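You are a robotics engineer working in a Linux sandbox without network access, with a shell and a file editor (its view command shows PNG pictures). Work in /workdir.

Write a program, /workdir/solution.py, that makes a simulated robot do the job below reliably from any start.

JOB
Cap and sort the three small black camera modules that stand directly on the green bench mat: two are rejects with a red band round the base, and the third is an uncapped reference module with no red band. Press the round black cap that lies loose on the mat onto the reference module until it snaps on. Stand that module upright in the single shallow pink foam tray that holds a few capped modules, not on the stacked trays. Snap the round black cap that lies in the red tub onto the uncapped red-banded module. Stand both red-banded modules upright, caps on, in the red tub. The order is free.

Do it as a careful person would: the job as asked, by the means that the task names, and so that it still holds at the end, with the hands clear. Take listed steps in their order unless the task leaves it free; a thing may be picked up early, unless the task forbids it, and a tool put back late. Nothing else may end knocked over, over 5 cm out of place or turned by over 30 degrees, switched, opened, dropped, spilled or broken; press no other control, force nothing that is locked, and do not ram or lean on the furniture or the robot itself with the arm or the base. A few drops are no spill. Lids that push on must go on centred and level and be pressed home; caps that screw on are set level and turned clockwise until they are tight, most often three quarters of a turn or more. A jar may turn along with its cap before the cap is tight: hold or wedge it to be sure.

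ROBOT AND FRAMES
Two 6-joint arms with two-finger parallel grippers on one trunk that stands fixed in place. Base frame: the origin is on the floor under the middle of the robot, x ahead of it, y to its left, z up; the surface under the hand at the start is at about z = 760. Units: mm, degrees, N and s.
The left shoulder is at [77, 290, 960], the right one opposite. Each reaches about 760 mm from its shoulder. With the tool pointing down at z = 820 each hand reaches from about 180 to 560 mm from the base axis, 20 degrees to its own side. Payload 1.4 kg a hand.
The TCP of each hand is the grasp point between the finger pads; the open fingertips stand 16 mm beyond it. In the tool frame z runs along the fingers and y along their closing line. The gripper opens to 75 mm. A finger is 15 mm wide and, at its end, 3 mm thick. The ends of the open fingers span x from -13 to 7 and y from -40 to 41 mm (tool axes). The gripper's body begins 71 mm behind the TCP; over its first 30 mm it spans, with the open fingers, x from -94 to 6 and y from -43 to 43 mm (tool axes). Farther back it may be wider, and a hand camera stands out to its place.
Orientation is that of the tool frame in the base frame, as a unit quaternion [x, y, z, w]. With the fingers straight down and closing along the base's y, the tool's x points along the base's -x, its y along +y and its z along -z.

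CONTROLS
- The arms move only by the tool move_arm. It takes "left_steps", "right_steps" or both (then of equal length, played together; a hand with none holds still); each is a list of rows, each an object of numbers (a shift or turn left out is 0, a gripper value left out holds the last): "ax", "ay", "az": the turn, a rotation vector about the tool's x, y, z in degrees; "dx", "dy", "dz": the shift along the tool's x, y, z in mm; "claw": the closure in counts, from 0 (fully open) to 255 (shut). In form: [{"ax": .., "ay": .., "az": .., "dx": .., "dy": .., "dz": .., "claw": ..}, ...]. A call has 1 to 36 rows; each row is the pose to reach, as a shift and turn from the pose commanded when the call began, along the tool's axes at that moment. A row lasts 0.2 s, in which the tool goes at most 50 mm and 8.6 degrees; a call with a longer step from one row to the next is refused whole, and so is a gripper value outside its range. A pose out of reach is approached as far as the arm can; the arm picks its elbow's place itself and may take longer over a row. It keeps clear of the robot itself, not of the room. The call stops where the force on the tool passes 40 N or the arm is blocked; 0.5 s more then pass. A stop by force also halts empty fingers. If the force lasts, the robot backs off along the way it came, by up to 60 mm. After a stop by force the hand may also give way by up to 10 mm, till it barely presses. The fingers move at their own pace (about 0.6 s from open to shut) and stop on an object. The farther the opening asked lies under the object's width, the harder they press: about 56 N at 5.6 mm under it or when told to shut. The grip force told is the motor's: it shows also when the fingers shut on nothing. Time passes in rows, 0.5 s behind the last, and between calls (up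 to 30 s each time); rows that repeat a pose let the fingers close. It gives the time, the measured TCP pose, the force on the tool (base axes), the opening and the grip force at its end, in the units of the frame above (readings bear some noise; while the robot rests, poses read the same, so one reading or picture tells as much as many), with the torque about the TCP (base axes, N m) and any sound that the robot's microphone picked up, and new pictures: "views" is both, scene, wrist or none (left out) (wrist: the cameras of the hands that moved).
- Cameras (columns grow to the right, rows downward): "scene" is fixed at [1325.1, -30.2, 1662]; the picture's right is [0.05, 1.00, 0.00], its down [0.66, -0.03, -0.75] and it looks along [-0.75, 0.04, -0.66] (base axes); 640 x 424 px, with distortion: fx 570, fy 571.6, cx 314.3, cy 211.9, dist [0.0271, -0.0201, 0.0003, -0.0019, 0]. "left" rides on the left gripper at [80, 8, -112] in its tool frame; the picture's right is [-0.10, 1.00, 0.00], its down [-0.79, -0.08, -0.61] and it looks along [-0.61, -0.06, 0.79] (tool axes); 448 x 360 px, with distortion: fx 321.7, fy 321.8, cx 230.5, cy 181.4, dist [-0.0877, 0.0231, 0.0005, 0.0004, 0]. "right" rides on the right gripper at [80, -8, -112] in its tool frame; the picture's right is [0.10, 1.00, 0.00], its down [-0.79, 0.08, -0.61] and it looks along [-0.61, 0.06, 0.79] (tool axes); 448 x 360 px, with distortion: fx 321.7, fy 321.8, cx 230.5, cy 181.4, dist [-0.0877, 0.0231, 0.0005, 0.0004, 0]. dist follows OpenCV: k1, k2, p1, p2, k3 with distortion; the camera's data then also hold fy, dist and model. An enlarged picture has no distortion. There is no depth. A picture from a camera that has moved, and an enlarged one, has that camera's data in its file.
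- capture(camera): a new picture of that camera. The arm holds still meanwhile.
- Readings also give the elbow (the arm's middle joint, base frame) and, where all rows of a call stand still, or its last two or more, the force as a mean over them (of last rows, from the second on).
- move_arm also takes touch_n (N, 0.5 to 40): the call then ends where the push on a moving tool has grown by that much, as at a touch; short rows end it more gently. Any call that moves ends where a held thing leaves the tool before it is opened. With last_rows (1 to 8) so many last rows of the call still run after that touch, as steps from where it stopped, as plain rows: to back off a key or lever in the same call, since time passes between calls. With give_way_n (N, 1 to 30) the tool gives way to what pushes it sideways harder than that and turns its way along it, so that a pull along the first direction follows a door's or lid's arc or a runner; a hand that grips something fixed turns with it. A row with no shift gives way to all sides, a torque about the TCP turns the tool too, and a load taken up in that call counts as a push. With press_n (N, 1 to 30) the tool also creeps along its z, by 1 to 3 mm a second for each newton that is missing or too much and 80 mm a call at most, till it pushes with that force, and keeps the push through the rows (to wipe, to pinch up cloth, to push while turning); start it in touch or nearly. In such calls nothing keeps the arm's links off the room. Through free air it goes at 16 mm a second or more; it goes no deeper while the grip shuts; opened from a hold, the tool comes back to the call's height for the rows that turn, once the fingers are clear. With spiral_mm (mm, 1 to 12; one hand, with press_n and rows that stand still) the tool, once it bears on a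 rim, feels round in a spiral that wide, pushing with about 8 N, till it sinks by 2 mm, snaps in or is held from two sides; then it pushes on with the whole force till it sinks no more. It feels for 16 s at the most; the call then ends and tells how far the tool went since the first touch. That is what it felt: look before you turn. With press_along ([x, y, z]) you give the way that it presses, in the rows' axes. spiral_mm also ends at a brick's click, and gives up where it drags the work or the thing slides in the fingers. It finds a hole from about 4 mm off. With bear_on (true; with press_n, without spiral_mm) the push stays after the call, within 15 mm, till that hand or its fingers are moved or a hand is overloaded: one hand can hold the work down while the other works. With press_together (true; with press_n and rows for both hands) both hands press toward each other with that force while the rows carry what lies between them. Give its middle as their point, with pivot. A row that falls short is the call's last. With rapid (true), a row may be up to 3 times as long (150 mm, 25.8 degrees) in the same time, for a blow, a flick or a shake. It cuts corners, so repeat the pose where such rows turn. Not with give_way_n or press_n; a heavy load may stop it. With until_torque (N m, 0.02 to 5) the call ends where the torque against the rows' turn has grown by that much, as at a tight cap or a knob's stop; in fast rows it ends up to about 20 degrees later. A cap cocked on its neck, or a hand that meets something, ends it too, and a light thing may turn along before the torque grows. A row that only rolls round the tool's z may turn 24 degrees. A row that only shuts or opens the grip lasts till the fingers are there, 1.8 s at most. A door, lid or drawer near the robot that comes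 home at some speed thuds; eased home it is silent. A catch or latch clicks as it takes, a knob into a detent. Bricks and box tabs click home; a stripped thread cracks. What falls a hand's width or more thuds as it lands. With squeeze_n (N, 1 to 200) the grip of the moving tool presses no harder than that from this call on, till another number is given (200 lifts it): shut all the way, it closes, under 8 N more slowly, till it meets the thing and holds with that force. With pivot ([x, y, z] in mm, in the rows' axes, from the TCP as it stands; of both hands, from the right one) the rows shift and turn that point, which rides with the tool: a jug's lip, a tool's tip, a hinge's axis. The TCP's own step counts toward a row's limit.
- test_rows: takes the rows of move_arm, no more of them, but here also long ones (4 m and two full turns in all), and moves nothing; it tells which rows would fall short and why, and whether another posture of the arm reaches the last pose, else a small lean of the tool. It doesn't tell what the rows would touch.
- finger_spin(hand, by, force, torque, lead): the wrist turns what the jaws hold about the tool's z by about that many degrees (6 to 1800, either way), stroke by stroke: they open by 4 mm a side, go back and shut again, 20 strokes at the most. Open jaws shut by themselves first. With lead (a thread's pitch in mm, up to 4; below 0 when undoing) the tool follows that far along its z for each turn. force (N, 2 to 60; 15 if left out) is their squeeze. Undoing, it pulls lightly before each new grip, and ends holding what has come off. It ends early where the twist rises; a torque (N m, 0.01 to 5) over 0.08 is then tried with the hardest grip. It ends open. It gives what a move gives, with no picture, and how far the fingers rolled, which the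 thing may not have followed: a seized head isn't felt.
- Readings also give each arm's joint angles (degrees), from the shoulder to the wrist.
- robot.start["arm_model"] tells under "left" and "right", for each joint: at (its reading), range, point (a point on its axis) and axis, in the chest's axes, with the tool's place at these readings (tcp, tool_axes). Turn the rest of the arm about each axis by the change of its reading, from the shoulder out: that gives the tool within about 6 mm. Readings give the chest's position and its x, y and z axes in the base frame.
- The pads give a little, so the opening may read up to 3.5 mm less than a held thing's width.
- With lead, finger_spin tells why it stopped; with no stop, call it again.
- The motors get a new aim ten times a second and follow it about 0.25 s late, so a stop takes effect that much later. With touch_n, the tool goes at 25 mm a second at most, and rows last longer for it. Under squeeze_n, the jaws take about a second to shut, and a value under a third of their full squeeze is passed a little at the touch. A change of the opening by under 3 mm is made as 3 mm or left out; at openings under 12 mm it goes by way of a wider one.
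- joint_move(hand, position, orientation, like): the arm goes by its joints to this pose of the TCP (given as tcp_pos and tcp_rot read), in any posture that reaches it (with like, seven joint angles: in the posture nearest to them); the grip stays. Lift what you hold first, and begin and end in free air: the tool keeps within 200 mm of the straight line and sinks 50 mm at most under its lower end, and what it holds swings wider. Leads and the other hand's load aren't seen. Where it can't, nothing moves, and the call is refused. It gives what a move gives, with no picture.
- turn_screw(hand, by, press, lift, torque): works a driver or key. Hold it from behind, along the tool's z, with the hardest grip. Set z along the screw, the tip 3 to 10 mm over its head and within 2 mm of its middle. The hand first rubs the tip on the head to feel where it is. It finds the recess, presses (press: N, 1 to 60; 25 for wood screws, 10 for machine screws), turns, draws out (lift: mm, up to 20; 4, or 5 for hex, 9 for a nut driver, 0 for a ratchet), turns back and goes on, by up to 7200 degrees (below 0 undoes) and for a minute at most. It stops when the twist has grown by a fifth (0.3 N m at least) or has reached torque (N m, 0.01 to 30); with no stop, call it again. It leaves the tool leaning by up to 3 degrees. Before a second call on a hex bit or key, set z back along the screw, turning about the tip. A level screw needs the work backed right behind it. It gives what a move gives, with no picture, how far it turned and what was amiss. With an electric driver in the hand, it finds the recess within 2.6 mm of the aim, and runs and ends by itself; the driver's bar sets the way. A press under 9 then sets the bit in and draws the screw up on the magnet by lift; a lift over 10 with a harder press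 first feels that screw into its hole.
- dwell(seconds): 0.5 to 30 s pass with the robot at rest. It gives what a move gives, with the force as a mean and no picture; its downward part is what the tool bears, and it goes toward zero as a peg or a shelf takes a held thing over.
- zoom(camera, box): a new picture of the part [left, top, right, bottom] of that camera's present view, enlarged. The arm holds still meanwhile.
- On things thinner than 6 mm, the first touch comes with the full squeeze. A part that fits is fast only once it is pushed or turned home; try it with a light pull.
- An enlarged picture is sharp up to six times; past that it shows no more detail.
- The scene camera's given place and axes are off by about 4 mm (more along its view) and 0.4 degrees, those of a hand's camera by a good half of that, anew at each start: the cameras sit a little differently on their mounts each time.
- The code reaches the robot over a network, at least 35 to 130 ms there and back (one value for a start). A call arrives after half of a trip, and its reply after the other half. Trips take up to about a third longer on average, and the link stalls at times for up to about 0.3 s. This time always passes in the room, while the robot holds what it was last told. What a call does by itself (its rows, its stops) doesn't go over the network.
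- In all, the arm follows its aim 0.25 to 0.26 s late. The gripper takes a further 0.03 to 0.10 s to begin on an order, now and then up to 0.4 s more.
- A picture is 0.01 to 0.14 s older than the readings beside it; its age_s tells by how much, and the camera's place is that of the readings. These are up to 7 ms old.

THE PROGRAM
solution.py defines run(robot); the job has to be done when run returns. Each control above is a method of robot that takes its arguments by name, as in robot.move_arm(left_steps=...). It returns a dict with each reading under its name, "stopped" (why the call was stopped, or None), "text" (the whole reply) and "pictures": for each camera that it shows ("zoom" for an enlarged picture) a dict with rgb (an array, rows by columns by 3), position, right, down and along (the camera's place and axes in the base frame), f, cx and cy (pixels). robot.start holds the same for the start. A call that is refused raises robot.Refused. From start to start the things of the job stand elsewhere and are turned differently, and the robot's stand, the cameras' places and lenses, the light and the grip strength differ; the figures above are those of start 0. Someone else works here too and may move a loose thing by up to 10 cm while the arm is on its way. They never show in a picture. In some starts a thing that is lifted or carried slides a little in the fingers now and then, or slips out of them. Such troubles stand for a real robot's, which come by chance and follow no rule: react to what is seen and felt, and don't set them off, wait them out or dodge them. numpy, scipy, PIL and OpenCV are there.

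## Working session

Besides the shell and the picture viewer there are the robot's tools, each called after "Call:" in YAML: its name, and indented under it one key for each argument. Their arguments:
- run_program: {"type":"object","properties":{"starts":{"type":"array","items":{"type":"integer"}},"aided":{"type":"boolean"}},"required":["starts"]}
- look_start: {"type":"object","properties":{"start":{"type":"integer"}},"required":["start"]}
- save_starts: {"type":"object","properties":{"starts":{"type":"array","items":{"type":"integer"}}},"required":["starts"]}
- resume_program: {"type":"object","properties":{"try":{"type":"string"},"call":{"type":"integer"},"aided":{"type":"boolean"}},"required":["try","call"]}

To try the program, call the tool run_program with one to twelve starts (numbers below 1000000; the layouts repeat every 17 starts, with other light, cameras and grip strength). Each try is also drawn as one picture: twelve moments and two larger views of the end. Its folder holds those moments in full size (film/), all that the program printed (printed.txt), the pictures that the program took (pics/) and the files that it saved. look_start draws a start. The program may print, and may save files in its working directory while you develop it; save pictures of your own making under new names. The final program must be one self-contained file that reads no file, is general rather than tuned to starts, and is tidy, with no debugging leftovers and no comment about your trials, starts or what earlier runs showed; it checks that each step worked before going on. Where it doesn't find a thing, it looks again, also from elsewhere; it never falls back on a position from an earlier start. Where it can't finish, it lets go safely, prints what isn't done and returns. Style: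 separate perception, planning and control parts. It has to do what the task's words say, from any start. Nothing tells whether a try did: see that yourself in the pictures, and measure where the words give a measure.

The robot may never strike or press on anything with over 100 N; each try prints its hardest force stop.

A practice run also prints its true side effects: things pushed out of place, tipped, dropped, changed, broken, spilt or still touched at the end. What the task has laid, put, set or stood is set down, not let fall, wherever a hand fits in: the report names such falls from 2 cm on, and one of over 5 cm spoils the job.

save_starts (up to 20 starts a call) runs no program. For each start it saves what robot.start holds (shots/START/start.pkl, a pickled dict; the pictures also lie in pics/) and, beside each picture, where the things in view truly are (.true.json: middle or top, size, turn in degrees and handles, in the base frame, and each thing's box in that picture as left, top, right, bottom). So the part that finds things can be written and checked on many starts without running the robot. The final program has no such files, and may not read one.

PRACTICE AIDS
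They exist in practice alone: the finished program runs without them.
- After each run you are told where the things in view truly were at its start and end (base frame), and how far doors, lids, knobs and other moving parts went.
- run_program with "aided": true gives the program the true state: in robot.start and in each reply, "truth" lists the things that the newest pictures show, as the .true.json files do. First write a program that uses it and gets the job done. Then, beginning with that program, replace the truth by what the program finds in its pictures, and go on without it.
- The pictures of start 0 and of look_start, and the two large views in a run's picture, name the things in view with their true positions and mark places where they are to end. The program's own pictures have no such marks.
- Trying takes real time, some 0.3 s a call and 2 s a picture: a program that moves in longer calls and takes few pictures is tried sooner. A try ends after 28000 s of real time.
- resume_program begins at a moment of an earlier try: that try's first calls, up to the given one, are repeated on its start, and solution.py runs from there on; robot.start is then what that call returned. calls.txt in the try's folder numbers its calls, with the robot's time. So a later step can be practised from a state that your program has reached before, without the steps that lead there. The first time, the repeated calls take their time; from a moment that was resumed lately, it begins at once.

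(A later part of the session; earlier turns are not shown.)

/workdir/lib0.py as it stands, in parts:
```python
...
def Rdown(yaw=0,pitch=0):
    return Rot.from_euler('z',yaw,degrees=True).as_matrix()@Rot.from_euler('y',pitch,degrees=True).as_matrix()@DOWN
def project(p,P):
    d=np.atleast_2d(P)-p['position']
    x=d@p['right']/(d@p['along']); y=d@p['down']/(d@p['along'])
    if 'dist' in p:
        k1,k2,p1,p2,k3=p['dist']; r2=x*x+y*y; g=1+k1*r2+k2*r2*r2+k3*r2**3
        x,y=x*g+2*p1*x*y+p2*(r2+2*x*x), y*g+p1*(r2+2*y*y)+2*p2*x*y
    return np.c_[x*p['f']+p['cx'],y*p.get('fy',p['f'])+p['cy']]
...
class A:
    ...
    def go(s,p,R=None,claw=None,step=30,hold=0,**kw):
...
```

Call:
run_program:
  starts: [0]
  aided: true

```text
start 0: the program ran to its end; ended at 16 s after 19 calls; force stops 0; side effects: none; picture: runs/003_start0/film.png
truly, at the start (base frame, mm): reference module middle [267.0, 84.0, 770.0], turned 11.0 degrees; foam work tray top [650.0, 99.0, 768.0], turned -90.0 degrees; red-banded reject module middle [376.0, -73.0, 770.0], turned -65.0 degrees; reject tub top [305.0, -185.0, 763.0], turned -81.0 degrees; red-banded reject module middle [300.0, -100.0, 770.0], turned -90.0 degrees; round cap middle [305.0, -185.0, 770.0], turned -81.0 degrees; reject tub middle [305.0, -185.0, 777.0], turned -81.0 degrees; round cap middle [360.0, 150.0, 766.0], turned -90.0 degrees; round cap middle [300.0, -100.0, 777.0], turned -90.0 degrees; round cap middle [507.0, -51.0, 785.0], turned 80.0 degrees; camera module middle [507.0, -51.0, 778.0], turned 80.0 degrees; round cap middle [539.0, -53.0, 785.0], turned -140.0 degrees; round cap middle [514.0, -16.0, 785.0], turned -150.0 degrees; camera module middle [539.0, -53.0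, 778.0], turned -140.0 degrees; camera module middle [514.0, -16.0, 778.0], turned -150.0 degrees; round cap middle [548.0, -8.0, 785.0], turned -145.0 degrees
truly, at the end (base frame, mm): reference module middle [267.0, 84.0, 770.0], turned 11.0 degrees; foam work tray top [650.0, 99.0, 768.0], turned -90.0 degrees; red-banded reject module middle [376.0, -73.0, 770.0], turned -65.0 degrees; reject tub top [305.0, -185.0, 763.0], turned -81.0 degrees; red-banded reject module middle [300.0, -100.0, 770.0], turned -90.0 degrees; round cap middle [360.0, 150.0, 766.0], turned -90.0 degrees; round cap middle [305.0, -185.0, 770.0], turned -81.0 degrees; reject tub middle [305.0, -185.0, 777.0], turned -81.0 degrees; round cap middle [300.0, -100.0, 777.0], turned -90.0 degrees; round cap middle [514.0, -16.0, 785.0], turned -150.0 degrees; camera module middle [514.0, -16.0, 778.0], turned -150.0 degrees; round cap middle [507.0, -51.0, 785.0], turned 80.0 degrees; camera module middle [507.0, -51.0, 778.0], turned 80.0 degrees; round cap middle [548.0, -8.0, 785.0], turned -145.0 degrees; camera module middle [548.0, -8.0, 778.0], turned -145.0 degrees; round cap middle [539.0, -53.0, 785.0], turned -140.0 degrees
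 'size': [25.0, 25.0, 20.0], 'yaw': 11.0, 'tilt': 0, 'foot_top_z': [760.0, 780.0]}, {'name': 'foam work tray', 'top': [650.0, 99.0, 768.0], 'size': [260.0, 200.0], 'yaw': -90.0}]
7.85 times; it has an f, cx and cy of its own
dict_keys(['stopped', 'text', '7.85 times; it has an f, cx and cy of its own', 'truth', 'pictures'])
{'position': array([1325.1,  -30.2, 1662. ]), 'right': array([0.0472, 0.9989, 0.    ]), 'down': array([ 0.6627, -0.0313, -0.7482]), 'along': array([-0.7474,  0.0353, -0.6635]), 'f': 4477.2, 'cx': 996.2, 'cy': 225.9, 'age_s': 0.074, 'rgb': (422, 640, 3)}
left cmd [290.  84. 850.] err [0.7 0.4 6.4] rot err [-0.8  -0.34 -0.11] F [-0.2, 0.1, 1.9] w 75.0 None
time_s: 2.1
left_tcp_pos: [290.7, 84.4, 856.4]
left_tcp_rot: [0.001, 1.0, -0.007, 0.003]
left_wrist_force: [-0.2, 0.1, 1.9]
left_ft_torque: [-0.03, 0.06, -0.08]
left_width: 75.0
left_finger_force: 0.1
left_joint angles: [38.0, 21.9, 0.0, 107.3, 50.1, 89.6, 37.9]
left_elbow: [153.0, 227.2, 1205.0]
right_tcp_pos: [359.9, -164.2, 952.1]
right_tcp_rot: [0.002, 1.0, 0.004, 0.003]
right_wrist_force: [-0.8, 0.2, 0.1]
right_ft_torque: [0.02, -0.01, -0.01]
right_width: 75.0
right_finger_force: 0.1
right_joint angles: [21.4, 21.3, 0.0, 85.5, 72.7, 89.7, 21.6]
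right_elbow: [168.0, -258.1, 1206.2]
left joints allow a turn about the tool's z of: [160.0, -80.0]
chest position: [0.0, -0.1, 960.0]
chest axes: [[1.0, 0.0, 0.0], [0.0, 1.0, 0.0], [0.0, 0.0, 1.0]]
left cmd [267.  84. 815.] err [ 1.6 -1.5  4.6] rot err [-0.8  -0.34 -0.11] F [3.0, -0.8, 0.9] w 75.0 None
left cmd [267.  84. 850.] err [-1.5  1.8 -2.6] rot err [ 0.    0.69 -0.11] F [1.2, 0.2, -3.0] w 75.0 None
left cmd [360. 150. 850.] err [-1.1 -2.4  3.5] rot err [-0.46 -0.46  0.34] F [-6.4, 2.0, -0.6] w 75.0 None
left cmd [360. 150. 810.] err [ 1.5 -2.8  5.1] rot err [-0.46 -0.46  0.23] F [0.4, -0.6, 1.9] w 75.0 None
left cmd [360. 150. 850.] err [-2.2 -0.4 -4.3] rot err [0.34 0.57 0.23] F [0.4, -1.2, -1.3] w 24.9 None
left cmd [360. 150. 850.] err [-2.3 -0.3 -4.2] rot err [0.34 0.69 0.23] F [0.5, -0.4, -2.5] w 0.0 None
right cmd [376. -73. 900.] err [-3.2 -4.2  3.4] rot err [ 0.23  0.   -0.11] F [-7.6, -5.6, -1.1] w 75.0 None
right cmd [376. -73. 815.] err [2.9 1.3 5.2] rot err [ 0.57 -0.69 -0.11] F [-1.9, -1.8, 1.8] w 75.0 None
right cmd [376. -73. 850.] err [-2.  -1.8 -7.8] rot err [-0.34  1.03 -0.11] F [-1.0, -1.9, -3.1] w 75.0 None
right cmd [ 305. -185.  850.] err [1.1 2.9 0.9] rot err [-0.11  0.46 -0.23] F [4.7, 3.4, -0.9] w 75.0 None
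```

```bash
cd /workdir; ls runs/003_start0 runs/003_start0/pics; cat runs/003_start0/calls.txt | cut -c1-200; python3 -c "
import cv2,glob,numpy as np
f=sorted(glob.glob('runs/003_start0/pics/*zoom*.png'))
ims=[cv2.imread(x) for x in f]; print([i.shape for i in ims])
ims=[cv2.resize(i,(480,int(480*i.shape[0]/i.shape[1]))) for i in ims]
H=max(i.shape[0] for i in ims)
ims=[np.pad(i,((0,H-i.shape[0]),(0,0),(0,0))) for i in ims]+[np.zeros((H,480,3),np.uint8)]
cv2.imwrite('tmp/a.png',np.vstack([np.hstack(ims[r*3:r*3+3]) for r in range(3)]))
"
```

```text
runs/003_start0:
calls.txt
film
film.png
log.pkl
pics
printed.txt
solution.py

runs/003_start0/pics:
000_left.json
000_left.png
000_right.json
000_right.png
000_scene.json
000_scene.png
001_zoom.json
001_zoom.png
002_zoom.json
002_zoom.png
003_zoom.json
003_zoom.png
004_zoom.json
004_zoom.png
005_zoom.json
005_zoom.png
006_left.json
006_left.png
006_scene.json
006_scene.png
007_left.json
007_left.png
008_zoom.json
008_zoom.png
011_left.json
011_left.png
012_zoom.json
012_zoom.png
013_left.json
013_left.png
013_scene.json
013_scene.png
014_left.json
014_left.png
014_scene.json
014_scene.png
016_right.json
016_right.png
017_zoom.json
017_zoom.png
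019_right.json
019_right.png
019_scene.json
019_scene.png
1 0.1 s zoom
2 0.3 s zoom
3 0.4 s zoom
4 0.5 s zoom
5 0.7 s zoom
6 2.1 s move_arm
7 3.2 s move_arm
8 3.3 s zoom
9 4.4 s move_arm
10 5.8 s move_arm
11 6.9 s move_arm
12 7.0 s zoom
13 8.7 s move_arm
14 10.3 s move_arm
15 11.8 s move_arm
16 13.0 s move_arm
17 13.2 s zoom
18 14.2 s move_arm
19 15.9 s move_arm
[(422, 640, 3), (422, 640, 3), (422, 640, 3), (422, 640, 3), (422, 640, 3), (358, 448, 3), (358, 448, 3), (358, 448, 3)]
```

View /workdir/tmp/a.png

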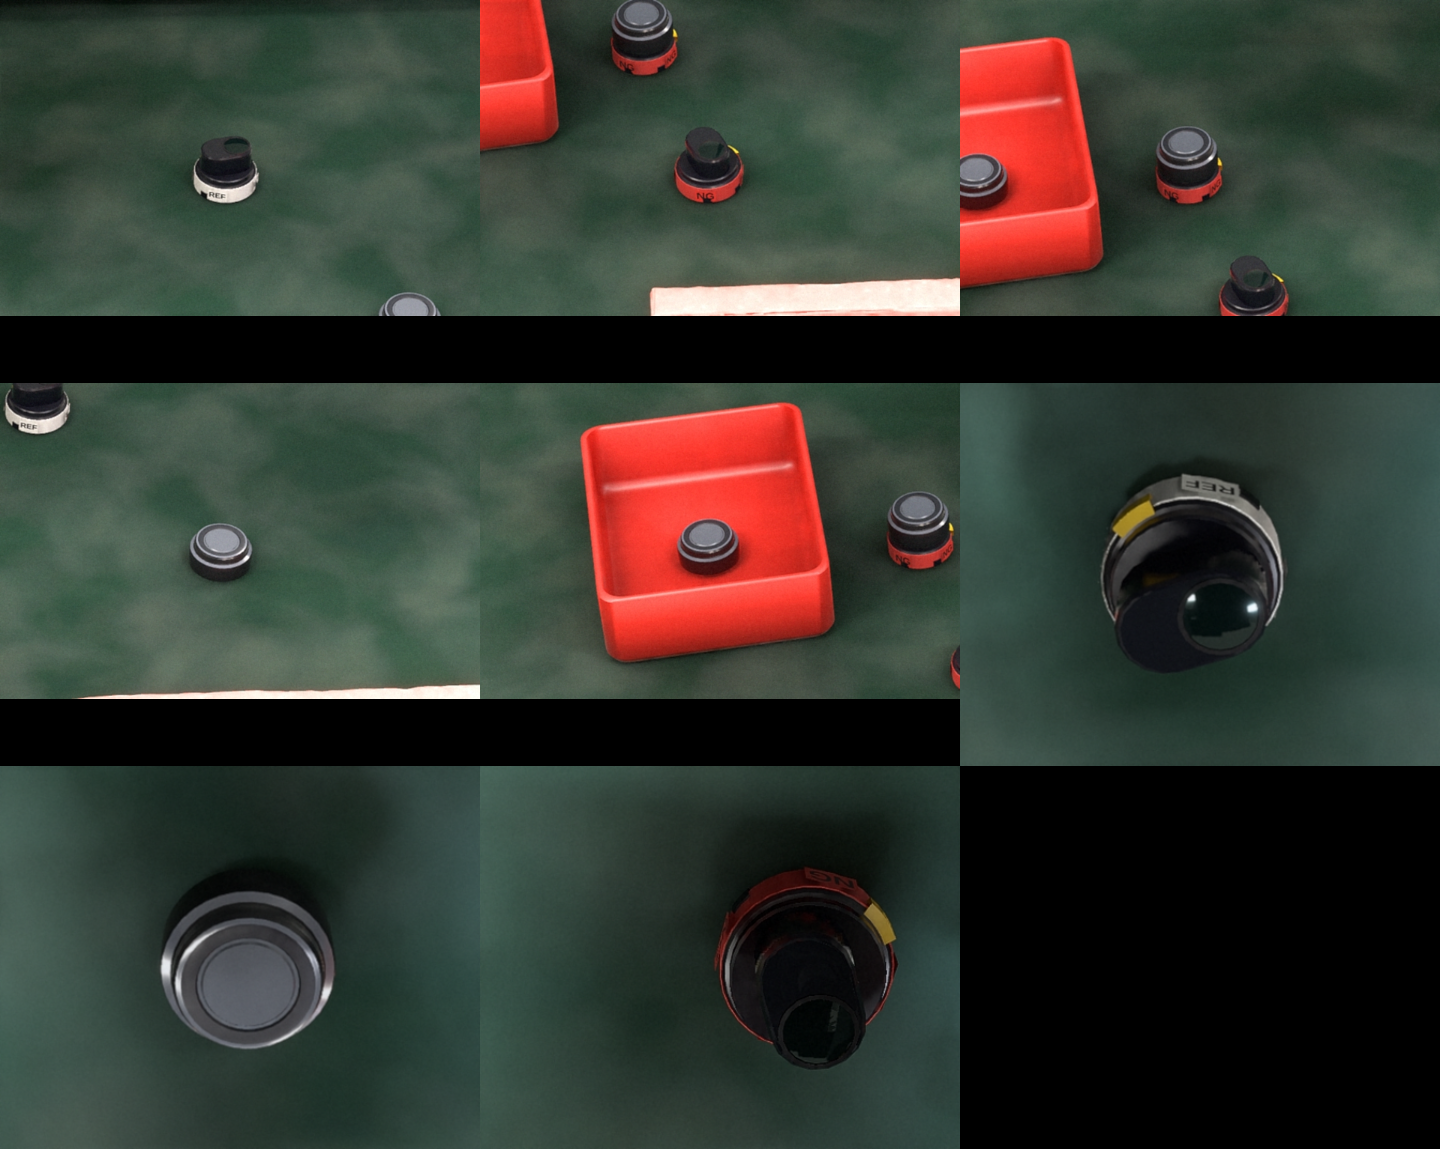

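```bash
cd /workdir; cat > mont.py <<'E'
import sys,cv2,numpy as np,os
def mont(files,out,cols=3,w=448,gamma=1.0):
    ims=[]
    for f in files:
        i=cv2.imread(f) if isinstance(f,str) else f
        i=cv2.resize(i,(w,int(w*i.shape[0]/i.shape[1])),interpolation=cv2.INTER_AREA if w<i.shape[1] else cv2.INTER_CUBIC)
        if gamma!=1: i=(255*(i/255.)**gamma).astype(np.uint8)
        if isinstance(f,str): cv2.putText(i,os.path.basename(f)[:-4],(3,14),0,0.45,(0,255,255),1)
        ims.append(i)
    H=max(i.shape[0] for i in ims)
    ims=[np.pad(i,((0,H-i.shape[0]),(0,0),(0,0))) for i in ims]
    while len(ims)%cols: ims.append(np.zeros_like(ims[0]))
    cv2.imwrite(out,np.vstack([np.hstack(ims[r:r+cols]) for r in range(0,len(ims),cols)]))
if __name__=='__main__':
    mont(sys.argv[5:],sys.argv[1],int(sys.argv[2]),int(sys.argv[3]),float(sys.argv[4]))
E
cd runs/003_start0/pics; python3 ../../../mont.py /workdir/tmp/a.png 3 448 0.7 007_left.png 011_left.png 013_left.png 014_left.png 016_right.png 019_right.png
```

```text
(no output)
```

View /workdir/tmp/a.png

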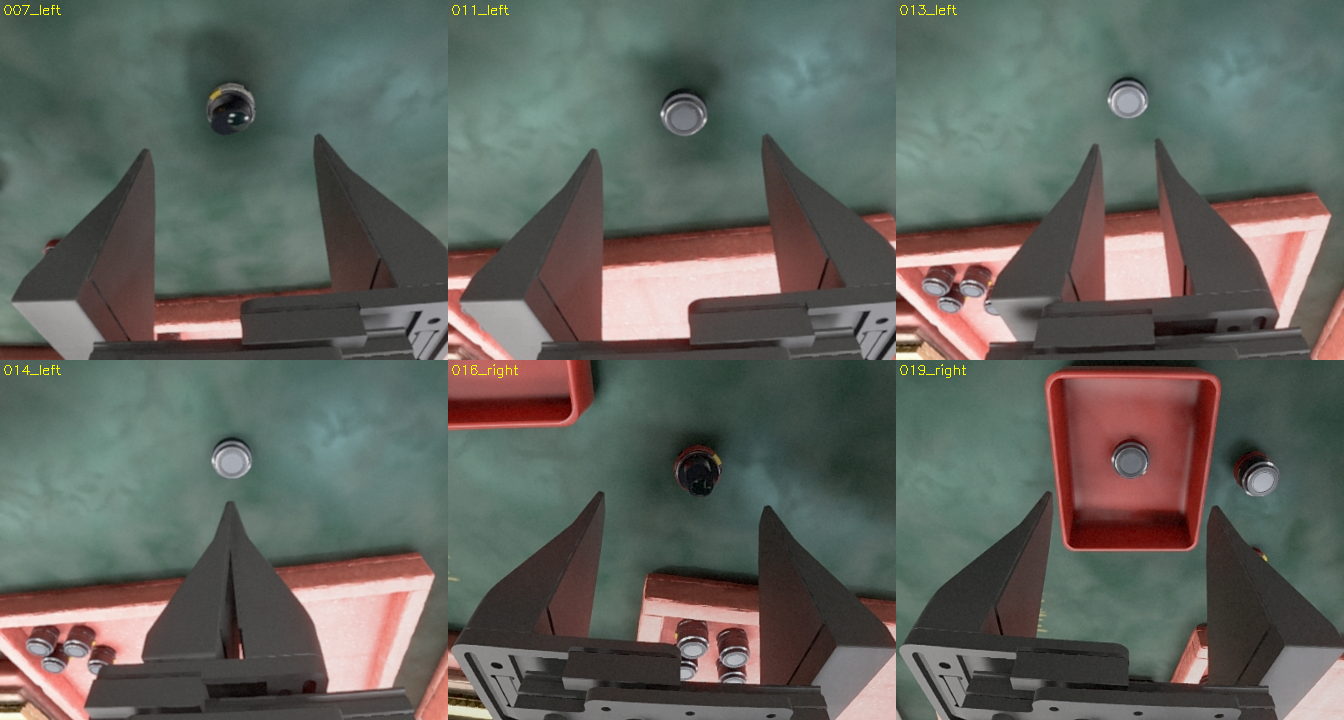

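```bash
cd /workdir; cat >> lib0.py <<'E'
class Kin:
    J=[0,1,3,4,5,6]
    def __init__(s,start,side):
        m=start['arm_model'][side]; C=np.array(start['chest axes']).T; c=np.array(start['chest position'])
        s.q0=np.array(m['at'])[s.J]; s.rng=np.array(m['range'])[s.J]
        s.pt=np.array(m['point'])[s.J]@C.T+c; s.ax=np.array(m['axis'])[s.J]@C.T
        s.ax/=np.linalg.norm(s.ax,axis=1)[:,None]
        s.p0=C@np.array(m['tcp'])+c; s.R0=Rot.from_matrix(C@np.array(m['tool_axes']).T).as_matrix()
    def fk(s,q,jac=False):
        R=np.eye(3); t=np.zeros(3); P=[];Ax=[]
        for a,p,d in zip(s.ax,s.pt,np.radians(q-s.q0)):
            P.append(R@p+t); Ax.append(R@a)
            r=Rot.from_rotvec(a*d).as_matrix(); t=t+R@(p-r@p); R=R@r
        p=R@s.p0+t
        if jac:
            Ax=np.array(Ax); return p,R@s.R0,np.vstack([np.cross(Ax,p-np.array(P)).T*np.pi/180,Ax.T])
        return p,R@s.R0
    def ik(s,p,R,q):
        q=np.array(q,float)
        for _ in range(60):
            a,B,J=s.fk(q,True); e=np.r_[p-a,Rot.from_matrix(R@B.T).as_rotvec(degrees=True)]
            if np.abs(e).max()<1e-3: break
            W=np.array([1,1,1,4,4,4.]); Jw=J*W[:,None]
            d=np.linalg.solve(Jw.T@Jw+0.01*np.eye(6),Jw.T@(e*W))
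            q=np.clip(q+d*min(1,15/np.abs(d).max()),s.rng[:,0],s.rng[:,1])
        return q,np.linalg.norm(e*np.array([1,1,1,4,4,4.]))
E
python3 - <<'E'
exec(open('/workdir/lib0.py').read())
s=pickle.load(open('/workdir/shots/0/start.pkl','rb'))
L=pickle.load(open('/workdir/runs/003_start0/log.pkl','rb'))
K=Kin(s,'left')
for o in L:
    if 'left_tcp_pos' in o:
        q=np.array(o['left_joint angles'])[K.J]; p,R=K.fk(q); print(np.round(p-o['left_tcp_pos'],2))
K=Kin(s,'right')
for pitch in (0,-10,-15,-20,-25,-30,-35):
    ok=[]
    for r in range(100,700,10):
        q,e=K.ik(np.array([60+r,-300,780.]),Rdown(0,pitch),K.q0)
        q2,e2=K.ik(np.array([60+r,-300,850.]),Rdown(0,pitch),K.q0)
        if e<0.1 and e2<0.1 and q[2]>20 and q2[2]>20: ok.append(r)
    print(pitch,Rdown(0,pitch)[:,2].round(2),ok[0],ok[-1])
for r in (200,300,400,500,560):
    print(r,K.ik(np.array([60+r,-300,780.]),Rdown(0,-25),K.q0))
E
```

```text
[-0.19 -0.34 -0.26]
[0.26 0.02 0.27]
[-0.01  0.28 -0.13]
[ 0.6  -0.14  0.37]
[0.52 0.02 0.18]
[ 0.5  -0.11  0.28]
[ 0.22 -0.04  0.25]
[ 0.22 -0.14  0.15]
[ 0.12 -0.14  0.15]
[ 0.02 -0.14  0.05]
[ 0.02 -0.04 -0.05]
0 [ 0.  0. -1.] 100 470
-10 [ 0.17  0.   -0.98] 100 510
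-15 [ 0.26  0.   -0.97] 100 530
-20 [ 0.34  0.   -0.94] 130 550
-25 [ 0.42  0.   -0.91] 150 580
-30 [ 0.5   0.   -0.87] 180 600
-35 [ 0.57  0.   -0.82] 200 620
200 (array([ 3.74116032e-02, -5.87008344e+00,  1.64466181e+02, -3.59668397e+00,
        9.00120414e+01,  2.39976417e-02]), np.float64(0.00013138590060498065))
300 (array([ 2.99757853e-02,  1.40629648e+01,  1.42034535e+02, -1.09809547e+00,
        9.00089041e+01,  1.72589721e-02]), np.float64(0.0001345612040505252))
400 (array([2.65591826e-02, 3.03236889e+01, 1.16265780e+02, 8.40996044e+00,
       9.00074616e+01, 1.41629255e-02]), np.float64(5.640677041814393e-06))
500 (array([2.45967895e-02, 4.80751780e+01, 8.40909024e+01, 2.28333317e+01,
       9.00066326e+01, 1.23845573e-02]), np.float64(9.466851736323554e-05))
560 (array([2.37747678e-02, 6.26712345e+01, 5.59763439e+01, 3.63517625e+01,
       9.00062849e+01, 1.16394263e-02]), np.float64(0.0004758179584278033))
```

```bash
cd /workdir; cat lib0.py > solution.py; cat >> solution.py <<'E'
PICS=[]
def zoomat(robot,cam,pic,P,half,tag):
    u,v=project(pic,P)[0]; H,W=pic['rgb'].shape[:2]; hv=half*H/W
    o=robot.zoom(camera=cam,box=[int(u-half),int(v-hv),int(u+half),int(v+hv)])
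    PICS.append((tag,o['pictures']['zoom'])); return o['pictures']['zoom']
def run(robot):
    s=robot.start; sc=s['pictures']['scene']
    L=A(robot,'left'); Rr=A(robot,'right')
    Rr.go([330,-330,950],Rdown())
    o=L.go([480,120,900],Rdown(-60,0),claw=255,hold=3,views='both')
    zoomat(robot,'scene',sc,L.p+[0,0,15],53,'finger_side')
    o=L.go([480,120,900],Rdown(0,0),claw=170,hold=3,views='both')
    zoomat(robot,'scene',sc,L.p+[0,0,15],53,'finger_front')
    o=L.go([480,120,900],Rdown(-88,-40),claw=170,hold=3,views='both')
    zoomat(robot,'scene',sc,L.p+[0,0,15],53,'finger_side2')
    L.go([400,150,900],Rdown(-30,-25),claw=0)
    for name,P in (('cap',[360,150,766]),('ref',[267,84,770]),('ng',[376,-73,770]),('ngcap',[300,-100,771])):
        P=np.array(P,float); yaw=np.degrees(np.arctan2(P[1]-300,P[0]-60))
        for pitch,dy,h in ((-25,0,40),(-45,0,45),(-25,30,40),(-10,-30,45)):
            R=Rdown(yaw+dy,pitch)
            L.go(P+[0,0,h]-R[:,2]*10,R,hold=1)
            o=robot.capture(camera='left'); PICS.append((name+'_full',o['pictures']['left']))
            z=zoomat(robot,'left',o['pictures']['left'],P,50,name); z['reading']=L.o
        L.go(P+[0,0,100])
    # friction data
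    D=[]
    R=Rdown(-30,-25); P=np.array([380,110,850.])
    L.go(P,R)
    for ax in range(3):
        for d in [2,4,6,8,10,12,13,14,12,10,8,6,4,2,0,-2,-4,-5,-6,-4,-2,0]:
            e=np.zeros(3); e[ax]=d
            o=L.go(P+e,R); D.append((L.cp.copy(),L.cR.copy(),o))
    o=robot.dwell(seconds=10); print(o['text']); D.append((L.cp.copy(),L.cR.copy(),o))
    pickle.dump((PICS,D,s),open('log.pkl','wb'))
E
```

```text
(no output)
```

Call:
run_program:
  starts: [0]

```text
start 0: the program ran to its end; ended at 124 s after 128 calls; force stops 0; side effects: none; picture: runs/004_start0/film.png
truly, at the start (base frame, mm): reference module middle [267.0, 84.0, 770.0], turned 11.0 degrees; foam work tray top [650.0, 99.0, 768.0], turned -90.0 degrees; red-banded reject module middle [376.0, -73.0, 770.0], turned -65.0 degrees; reject tub top [305.0, -185.0, 763.0], turned -81.0 degrees; red-banded reject module middle [300.0, -100.0, 770.0], turned -90.0 degrees; round cap middle [305.0, -185.0, 770.0], turned -81.0 degrees; reject tub middle [305.0, -185.0, 777.0], turned -81.0 degrees; round cap middle [360.0, 150.0, 766.0], turned -90.0 degrees; round cap middle [300.0, -100.0, 777.0], turned -90.0 degrees; round cap middle [507.0, -51.0, 785.0], turned 80.0 degrees; camera module middle [507.0, -51.0, 778.0], turned 80.0 degrees; round cap middle [539.0, -53.0, 785.0], turned -140.0 degrees; round cap middle [514.0, -16.0, 785.0], turned -150.0 degrees; camera module middle [539.0, -53.0, 778.0], turned -140.0 degrees; camera module middle [514.0, -16.0, 778.0], turned -150.0 degrees; round cap middle [548.0, -8.0, 785.0], turned -145.0 degrees
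truly, at the end (base frame, mm): foam work tray top [650.0, 99.0, 768.0], turned -90.0 degrees; red-banded reject module middle [358.0, -89.0, 770.0], turned -33.0 degrees; reject tub top [305.0, -185.0, 763.0], turned -81.0 degrees; red-banded reject module middle [270.0, -128.0, 770.0], turned -83.0 degrees; round cap middle [360.0, 150.0, 766.0], turned -90.0 degrees; round cap middle [514.0, -16.0, 785.0], turned -150.0 degrees; camera module middle [514.0, -16.0, 778.0], turned -150.0 degrees; round cap middle [507.0, -51.0, 785.0], turned 80.0 degrees; round cap middle [548.0, -8.0, 785.0], turned -145.0 degrees; camera module middle [507.0, -51.0, 778.0], turned 80.0 degrees; camera module middle [548.0, -8.0, 778.0], turned -145.0 degrees; round cap middle [305.0, -185.0, 770.0], turned -81.0 degrees; reject tub middle [305.0, -185.0, 777.0], turned -81.0 degrees; round cap middle [539.0, -53.0, 785.0], turned -140.0 degrees; camera module middle [539.0, -53.0, 778.0], turned -140.0 degrees; round cap middle [270.0, -128.0, 777.0], turned -83.0 degrees
-0.1, 0.7, -2.1] w 75.0 None
left cmd [380. 110. 863.] err [ -4.9   2.7 -54. ] rot err [6.8  7.34 0.06] F [-0.3, -0.5, -2.0] w 75.0 None
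left cmd [380. 110. 864.] err [ -5.    2.8 -54.7] rot err [6.83 7.45 0.05] F [-0.3, -0.2, -2.6] w 75.0 None
left cmd [380. 110. 862.] err [ -4.9   2.8 -52.7] rot err [6.8  7.34 0.06] F [1.1, -0.2, -2.0] w 75.0 None
left cmd [380. 110. 860.] err [ -4.8   2.8 -50.8] rot err [6.8  7.34 0.06] F [0.2, -0.7, -1.2] w 75.0 None
left cmd [380. 110. 858.] err [ -3.5   2.3 -48.9] rot err [6.77 7.23 0.06] F [0.8, -2.2, -0.4] w 75.0 None
left cmd [380. 110. 856.] err [ -1.3   0.8 -46.5] rot err [6.35 6.62 0.13] F [1.7, -0.9, 0.4] w 75.0 None
left cmd [380. 110. 854.] err [ -0.5   0.3 -45.1] rot err [6.15 6.32 0.13] F [1.5, -1.0, 1.8] w 75.0 None
left cmd [380. 110. 852.] err [ -0.8   0.8 -43.9] rot err [6.15 6.32 0.13] F [0.8, -1.6, 1.0] w 75.0 None
left cmd [380. 110. 850.] err [ -0.8   0.9 -42.9] rot err [6.1  6.22 0.24] F [-0.5, 0.4, 0.8] w 75.0 None
left cmd [380. 110. 848.] err [ -1.5   1.2 -42.1] rot err [6.12 6.21 0.13] F [-1.2, 0.6, 2.5] w 75.0 None
left cmd [380. 110. 846.] err [ -1.1   1.  -43.2] rot err [6.07 6.11 0.25] F [-1.2, 0.7, 0.9] w 75.0 None
left cmd [380. 110. 845.] err [ -1.3   1.4 -42.7] rot err [6.07 6.11 0.25] F [0.6, -1.5, 1.5] w 75.0 None
left cmd [380. 110. 844.] err [ -1.4   1.4 -41.8] rot err [6.07 6.11 0.25] F [0.8, -0.7, 1.8] w 75.0 None
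left cmd [380. 110. 846.] err [ -1.5   1.2 -43.7] rot err [6.09 6.1  0.14] F [0.6, -0.8, 0.5] w 75.0 None
left cmd [380. 110. 848.] err [ -2.3   1.8 -45.7] rot err [6.15 6.32 0.13] F [-0.6, 0.1, 1.2] w 75.0 None
left cmd [380. 110. 850.] err [ -3.5   2.7 -47.5] rot err [6.37 6.61 0.02] F [-1.9, 0.5, -2.0] w 75.0 None
time_s: 123.5
left_tcp_pos: [376.9, 112.5, 802.7]
left_tcp_rot: [0.259, 0.955, -0.017, 0.14]
left_wrist_force: [-1.7, 0.5, -1.4]
left_mean force: [-1.72, 0.88, -0.41]
left_ft_torque: [-0.03, 0.0, 0.02]
left_width: 75.0
left_finger_force: 0.1
left_joint angles: [31.7, 27.2, 0.0, 112.9, 23.9, 92.6, 1.0]
left_elbow: [180.0, 225.9, 1194.8]
right_tcp_pos: [329.6, -330.2, 948.5]
right_tcp_rot: [0.001, 1.0, 0.0, -0.005]
right_wrist_force: [1.9, -0.3, -0.4]
right_mean force: [1.1, 0.0, 0.02]
right_ft_torque: [-0.02, 0.02, 0.01]
right_width: 75.0
right_finger_force: 0.1
right_joint angles: [-5.5, 10.3, 0.0, 100.6, 69.7, 90.1, -5.4]
right_elbow: [126.9, -306.1, 1220.2]
chest position: [0.0, -0.1, 960.0]
chest axes: [[1.0, 0.0, 0.0], [0.0, 1.0, 0.0], [0.0, 0.0, 1.0]]
```

```bash
cd /workdir; head -30 runs/004_start0/printed.txt | cut -c1-220; python3 - <<'E'
import pickle,cv2,numpy as np
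from mont import mont
P,D,s=pickle.load(open('runs/004_start0/log.pkl','rb'))
print([p[0] for p in P])
mont([p[1]['rgb'][:,:,::-1].copy() for p in P[:3]],'tmp/a.png',3,500,0.7)
mont([p[1]['rgb'][:,:,::-1].copy() for p in P[3:] if 'full' not in p[0]],'tmp/b.png',4,360,0.6)
for p in P:
    if 'reading' in p[1] and p[0]=='ng': print([l for l in p[1]['reading']['text'].split('\n') if not l.startswith(('right','chest','left_'))])
E
```

```text
right cmd [ 330. -330.  950.] err [ 1.1 -0.2 -1.5] rot err [-0.11  0.69 -0.11] F [5.7, 1.0, 1.5] w 75.0 None
left cmd [480. 120. 900.] err [-0.7 -1.2  2.9] rot err [-0.24 -0.65  0.25] F [-5.5, 2.0, -1.9] w 0.0 None
left cmd [480. 120. 900.] err [-1.1 -0.1 -3.1] rot err [ 0.11  0.34 -0.46] F [4.7, -2.8, 1.8] w 24.9 None
left cmd [480. 120. 900.] err [-0.3 -0.1 -1.1] rot err [0.41 0.28 0.4 ] F [-1.7, -0.2, -1.4] w 24.9 None
left cmd [400. 150. 900.] err [ 2.1 -0.2 -2.1] rot err [ 0.11 -0.16 -0.14] F [5.0, -1.4, 1.4] w 75.0 None
left cmd [356.2 151.9 815.1] err [1.9 0.5 4.5] rot err [-0.32 -0.45 -0.24] F [0.0, 0.5, 1.8] w 75.0 None
left cmd [353.7 153.2 818.1] err [-1.2  1.3 -1.1] rot err [0.24 0.66 0.08] F [2.1, -1.2, -1.1] w 75.0 None
left cmd [355.8 149.7 815.1] err [-1.5  0.6  0.2] rot err [-0.27 -0.44 -0.56] F [-2.7, 1.9, -0.6] w 75.0 None
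left cmd [359.  151.4 820.8] err [-0.7  0.7  2. ] rot err [ 0.15 -0.23  0.27] F [-4.3, 1.5, 0.0] w 75.0 None
left cmd [360. 150. 866.] err [-1.7  2.6 -4.4] rot err [0.64 0.68 0.28] F [-2.4, 0.1, -2.1] w 75.0 None
left cmd [264.1  87.1 819.1] err [1.3 0.7 1.4] rot err [ 0.3   0.37 -0.1 ] F [2.5, -1.8, -1.3] w 75.0 None
left cmd [262.1  89.1 822.1] err [ 2.4  0.1 -1. ] rot err [7.3  6.99 0.19] F [3.3, -5.2, 0.1] w 75.0 None
left cmd [262.9  85.2 819.1] err [ 0.5  1.4 -0.5] rot err [ 6.48  6.73 -0.06] F [-1.4, 3.2, -0.7] w 75.0 None
left cmd [266.6  85.7 824.8] err [ 0.9  0.5 -1.6] rot err [6.93 6.35 0.46] F [-1.4, 2.1, 0.1] w 75.0 None
left cmd [267.  84. 870.] err [ 6.  -3.5 -7.7] rot err [7.52 6.91 0.35] F [2.4, -1.3, -2.5] w 75.0 None
left cmd [373.3 -69.8 819.1] err [ -1.9   4.4 -29.9] rot err [ 6.79  6.74 -0.36] F [-3.5, 4.0, 0.7] w 75.0 None
left cmd [371.4 -67.6 822.1] err [ -0.5   2.8 -38.1] rot err [7.27 7.04 0.04] F [3.4, -2.9, -0.4] w 75.0 None
left cmd [372.  -71.6 819.1] err [ -1.2   2.8 -29.2] rot err [ 6.18  6.51 -0.22] F [-3.7, 4.6, 1.9] w 75.0 None
left cmd [375.7 -71.3 824.8] err [  1.   -0.6 -30.6] rot err [6.52 5.95 0.53] F [-0.2, -0.4, 1.3] w 75.0 None
left cmd [376. -73. 870.] err [  1.1   1.  -65.7] rot err [6.53 5.93 0.37] F [-1.3, 1.6, 0.6] w 75.0 None
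left cmd [297.8 -96.4 820.1] err [ 27.2  11.4 -38.3] rot err [6.93 1.45 1.92] F [8.1, 0.3, 9.7] w 74.4 None
left cmd [296.4 -93.9 823.1] err [ 25.6  13.7 -43. ] rot err [7.45 1.63 3.56] F [3.8, 4.3, 8.7] w 74.4 None
left cmd [296.3 -97.9 820.1] err [  6.5  11.6 -37.9] rot err [6.8  4.31 0.18] F [-3.0, 10.0, 10.0] w 74.7 None
left cmd [300.  -98.3 825.8] err [  5.3  30.6 -34.6] rot err [11.75  3.55  3.06] F [-3.4, 8.9, 8.5] w 75.0 None
left cmd [ 300. -100.  871.] err [  2.2   3.4 -62.9] rot err [6.78 6.02 1.04] F [-4.1, 7.7, 0.1] w 75.0 None
left cmd [380. 110. 850.] err [ -1.7  -0.6 -51. ] rot err [ 6.82  7.07 -0.39] F [5.8, -3.0, -1.6] w 75.0 None
left cmd [382. 110. 850.] err [ -3.2   1.3 -51.6] rot err [ 6.78  7.1  -0.15] F [2.5, -2.7, -1.6] w 75.0 None
left cmd [384. 110. 850.] err [ -4.7   2.7 -51.6] rot err [6.84 7.09 0.09] F [-0.1, -1.3, -1.4] w 75.0 None
left cmd [386. 110. 850.] err [ -5.6   2.7 -50.8] rot err [6.68 7.02 0.18] F [-2.0, 0.5, -1.6] w 75.0 None
left cmd [388. 110. 850.] err [ -4.1   2.  -49. ] rot err [6.45 6.61 0.18] F [-0.8, 1.6, -1.2] w 75.0 None
['finger_side', 'finger_front', 'finger_side2', 'cap_full', 'cap', 'cap_full', 'cap', 'cap_full', 'cap', 'cap_full', 'cap', 'ref_full', 'ref', 'ref_full', 'ref', 'ref_full', 'ref', 'ref_full', 'ref', 'ng_full', 'ng', 'ng_full', 'ng', 'ng_full', 'ng', 'ng_full', 'ng', 'ngcap_full', 'ngcap', 'ngcap_full', 'ngcap', 'ngcap_full', 'ngcap', 'ngcap_full', 'ngcap']
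['time_s: 36.7', "left joints allow a turn about the tool's z of: [120.0, -120.0]"]
['time_s: 38.5', "left joints allow a turn about the tool's z of: [120.0, -120.0]"]
['time_s: 40.8', "left joints allow a turn about the tool's z of: [150.0, -90.0]"]
['time_s: 43.7', "left joints allow a turn about the tool's z of: [90.0, -10.0]"]
```

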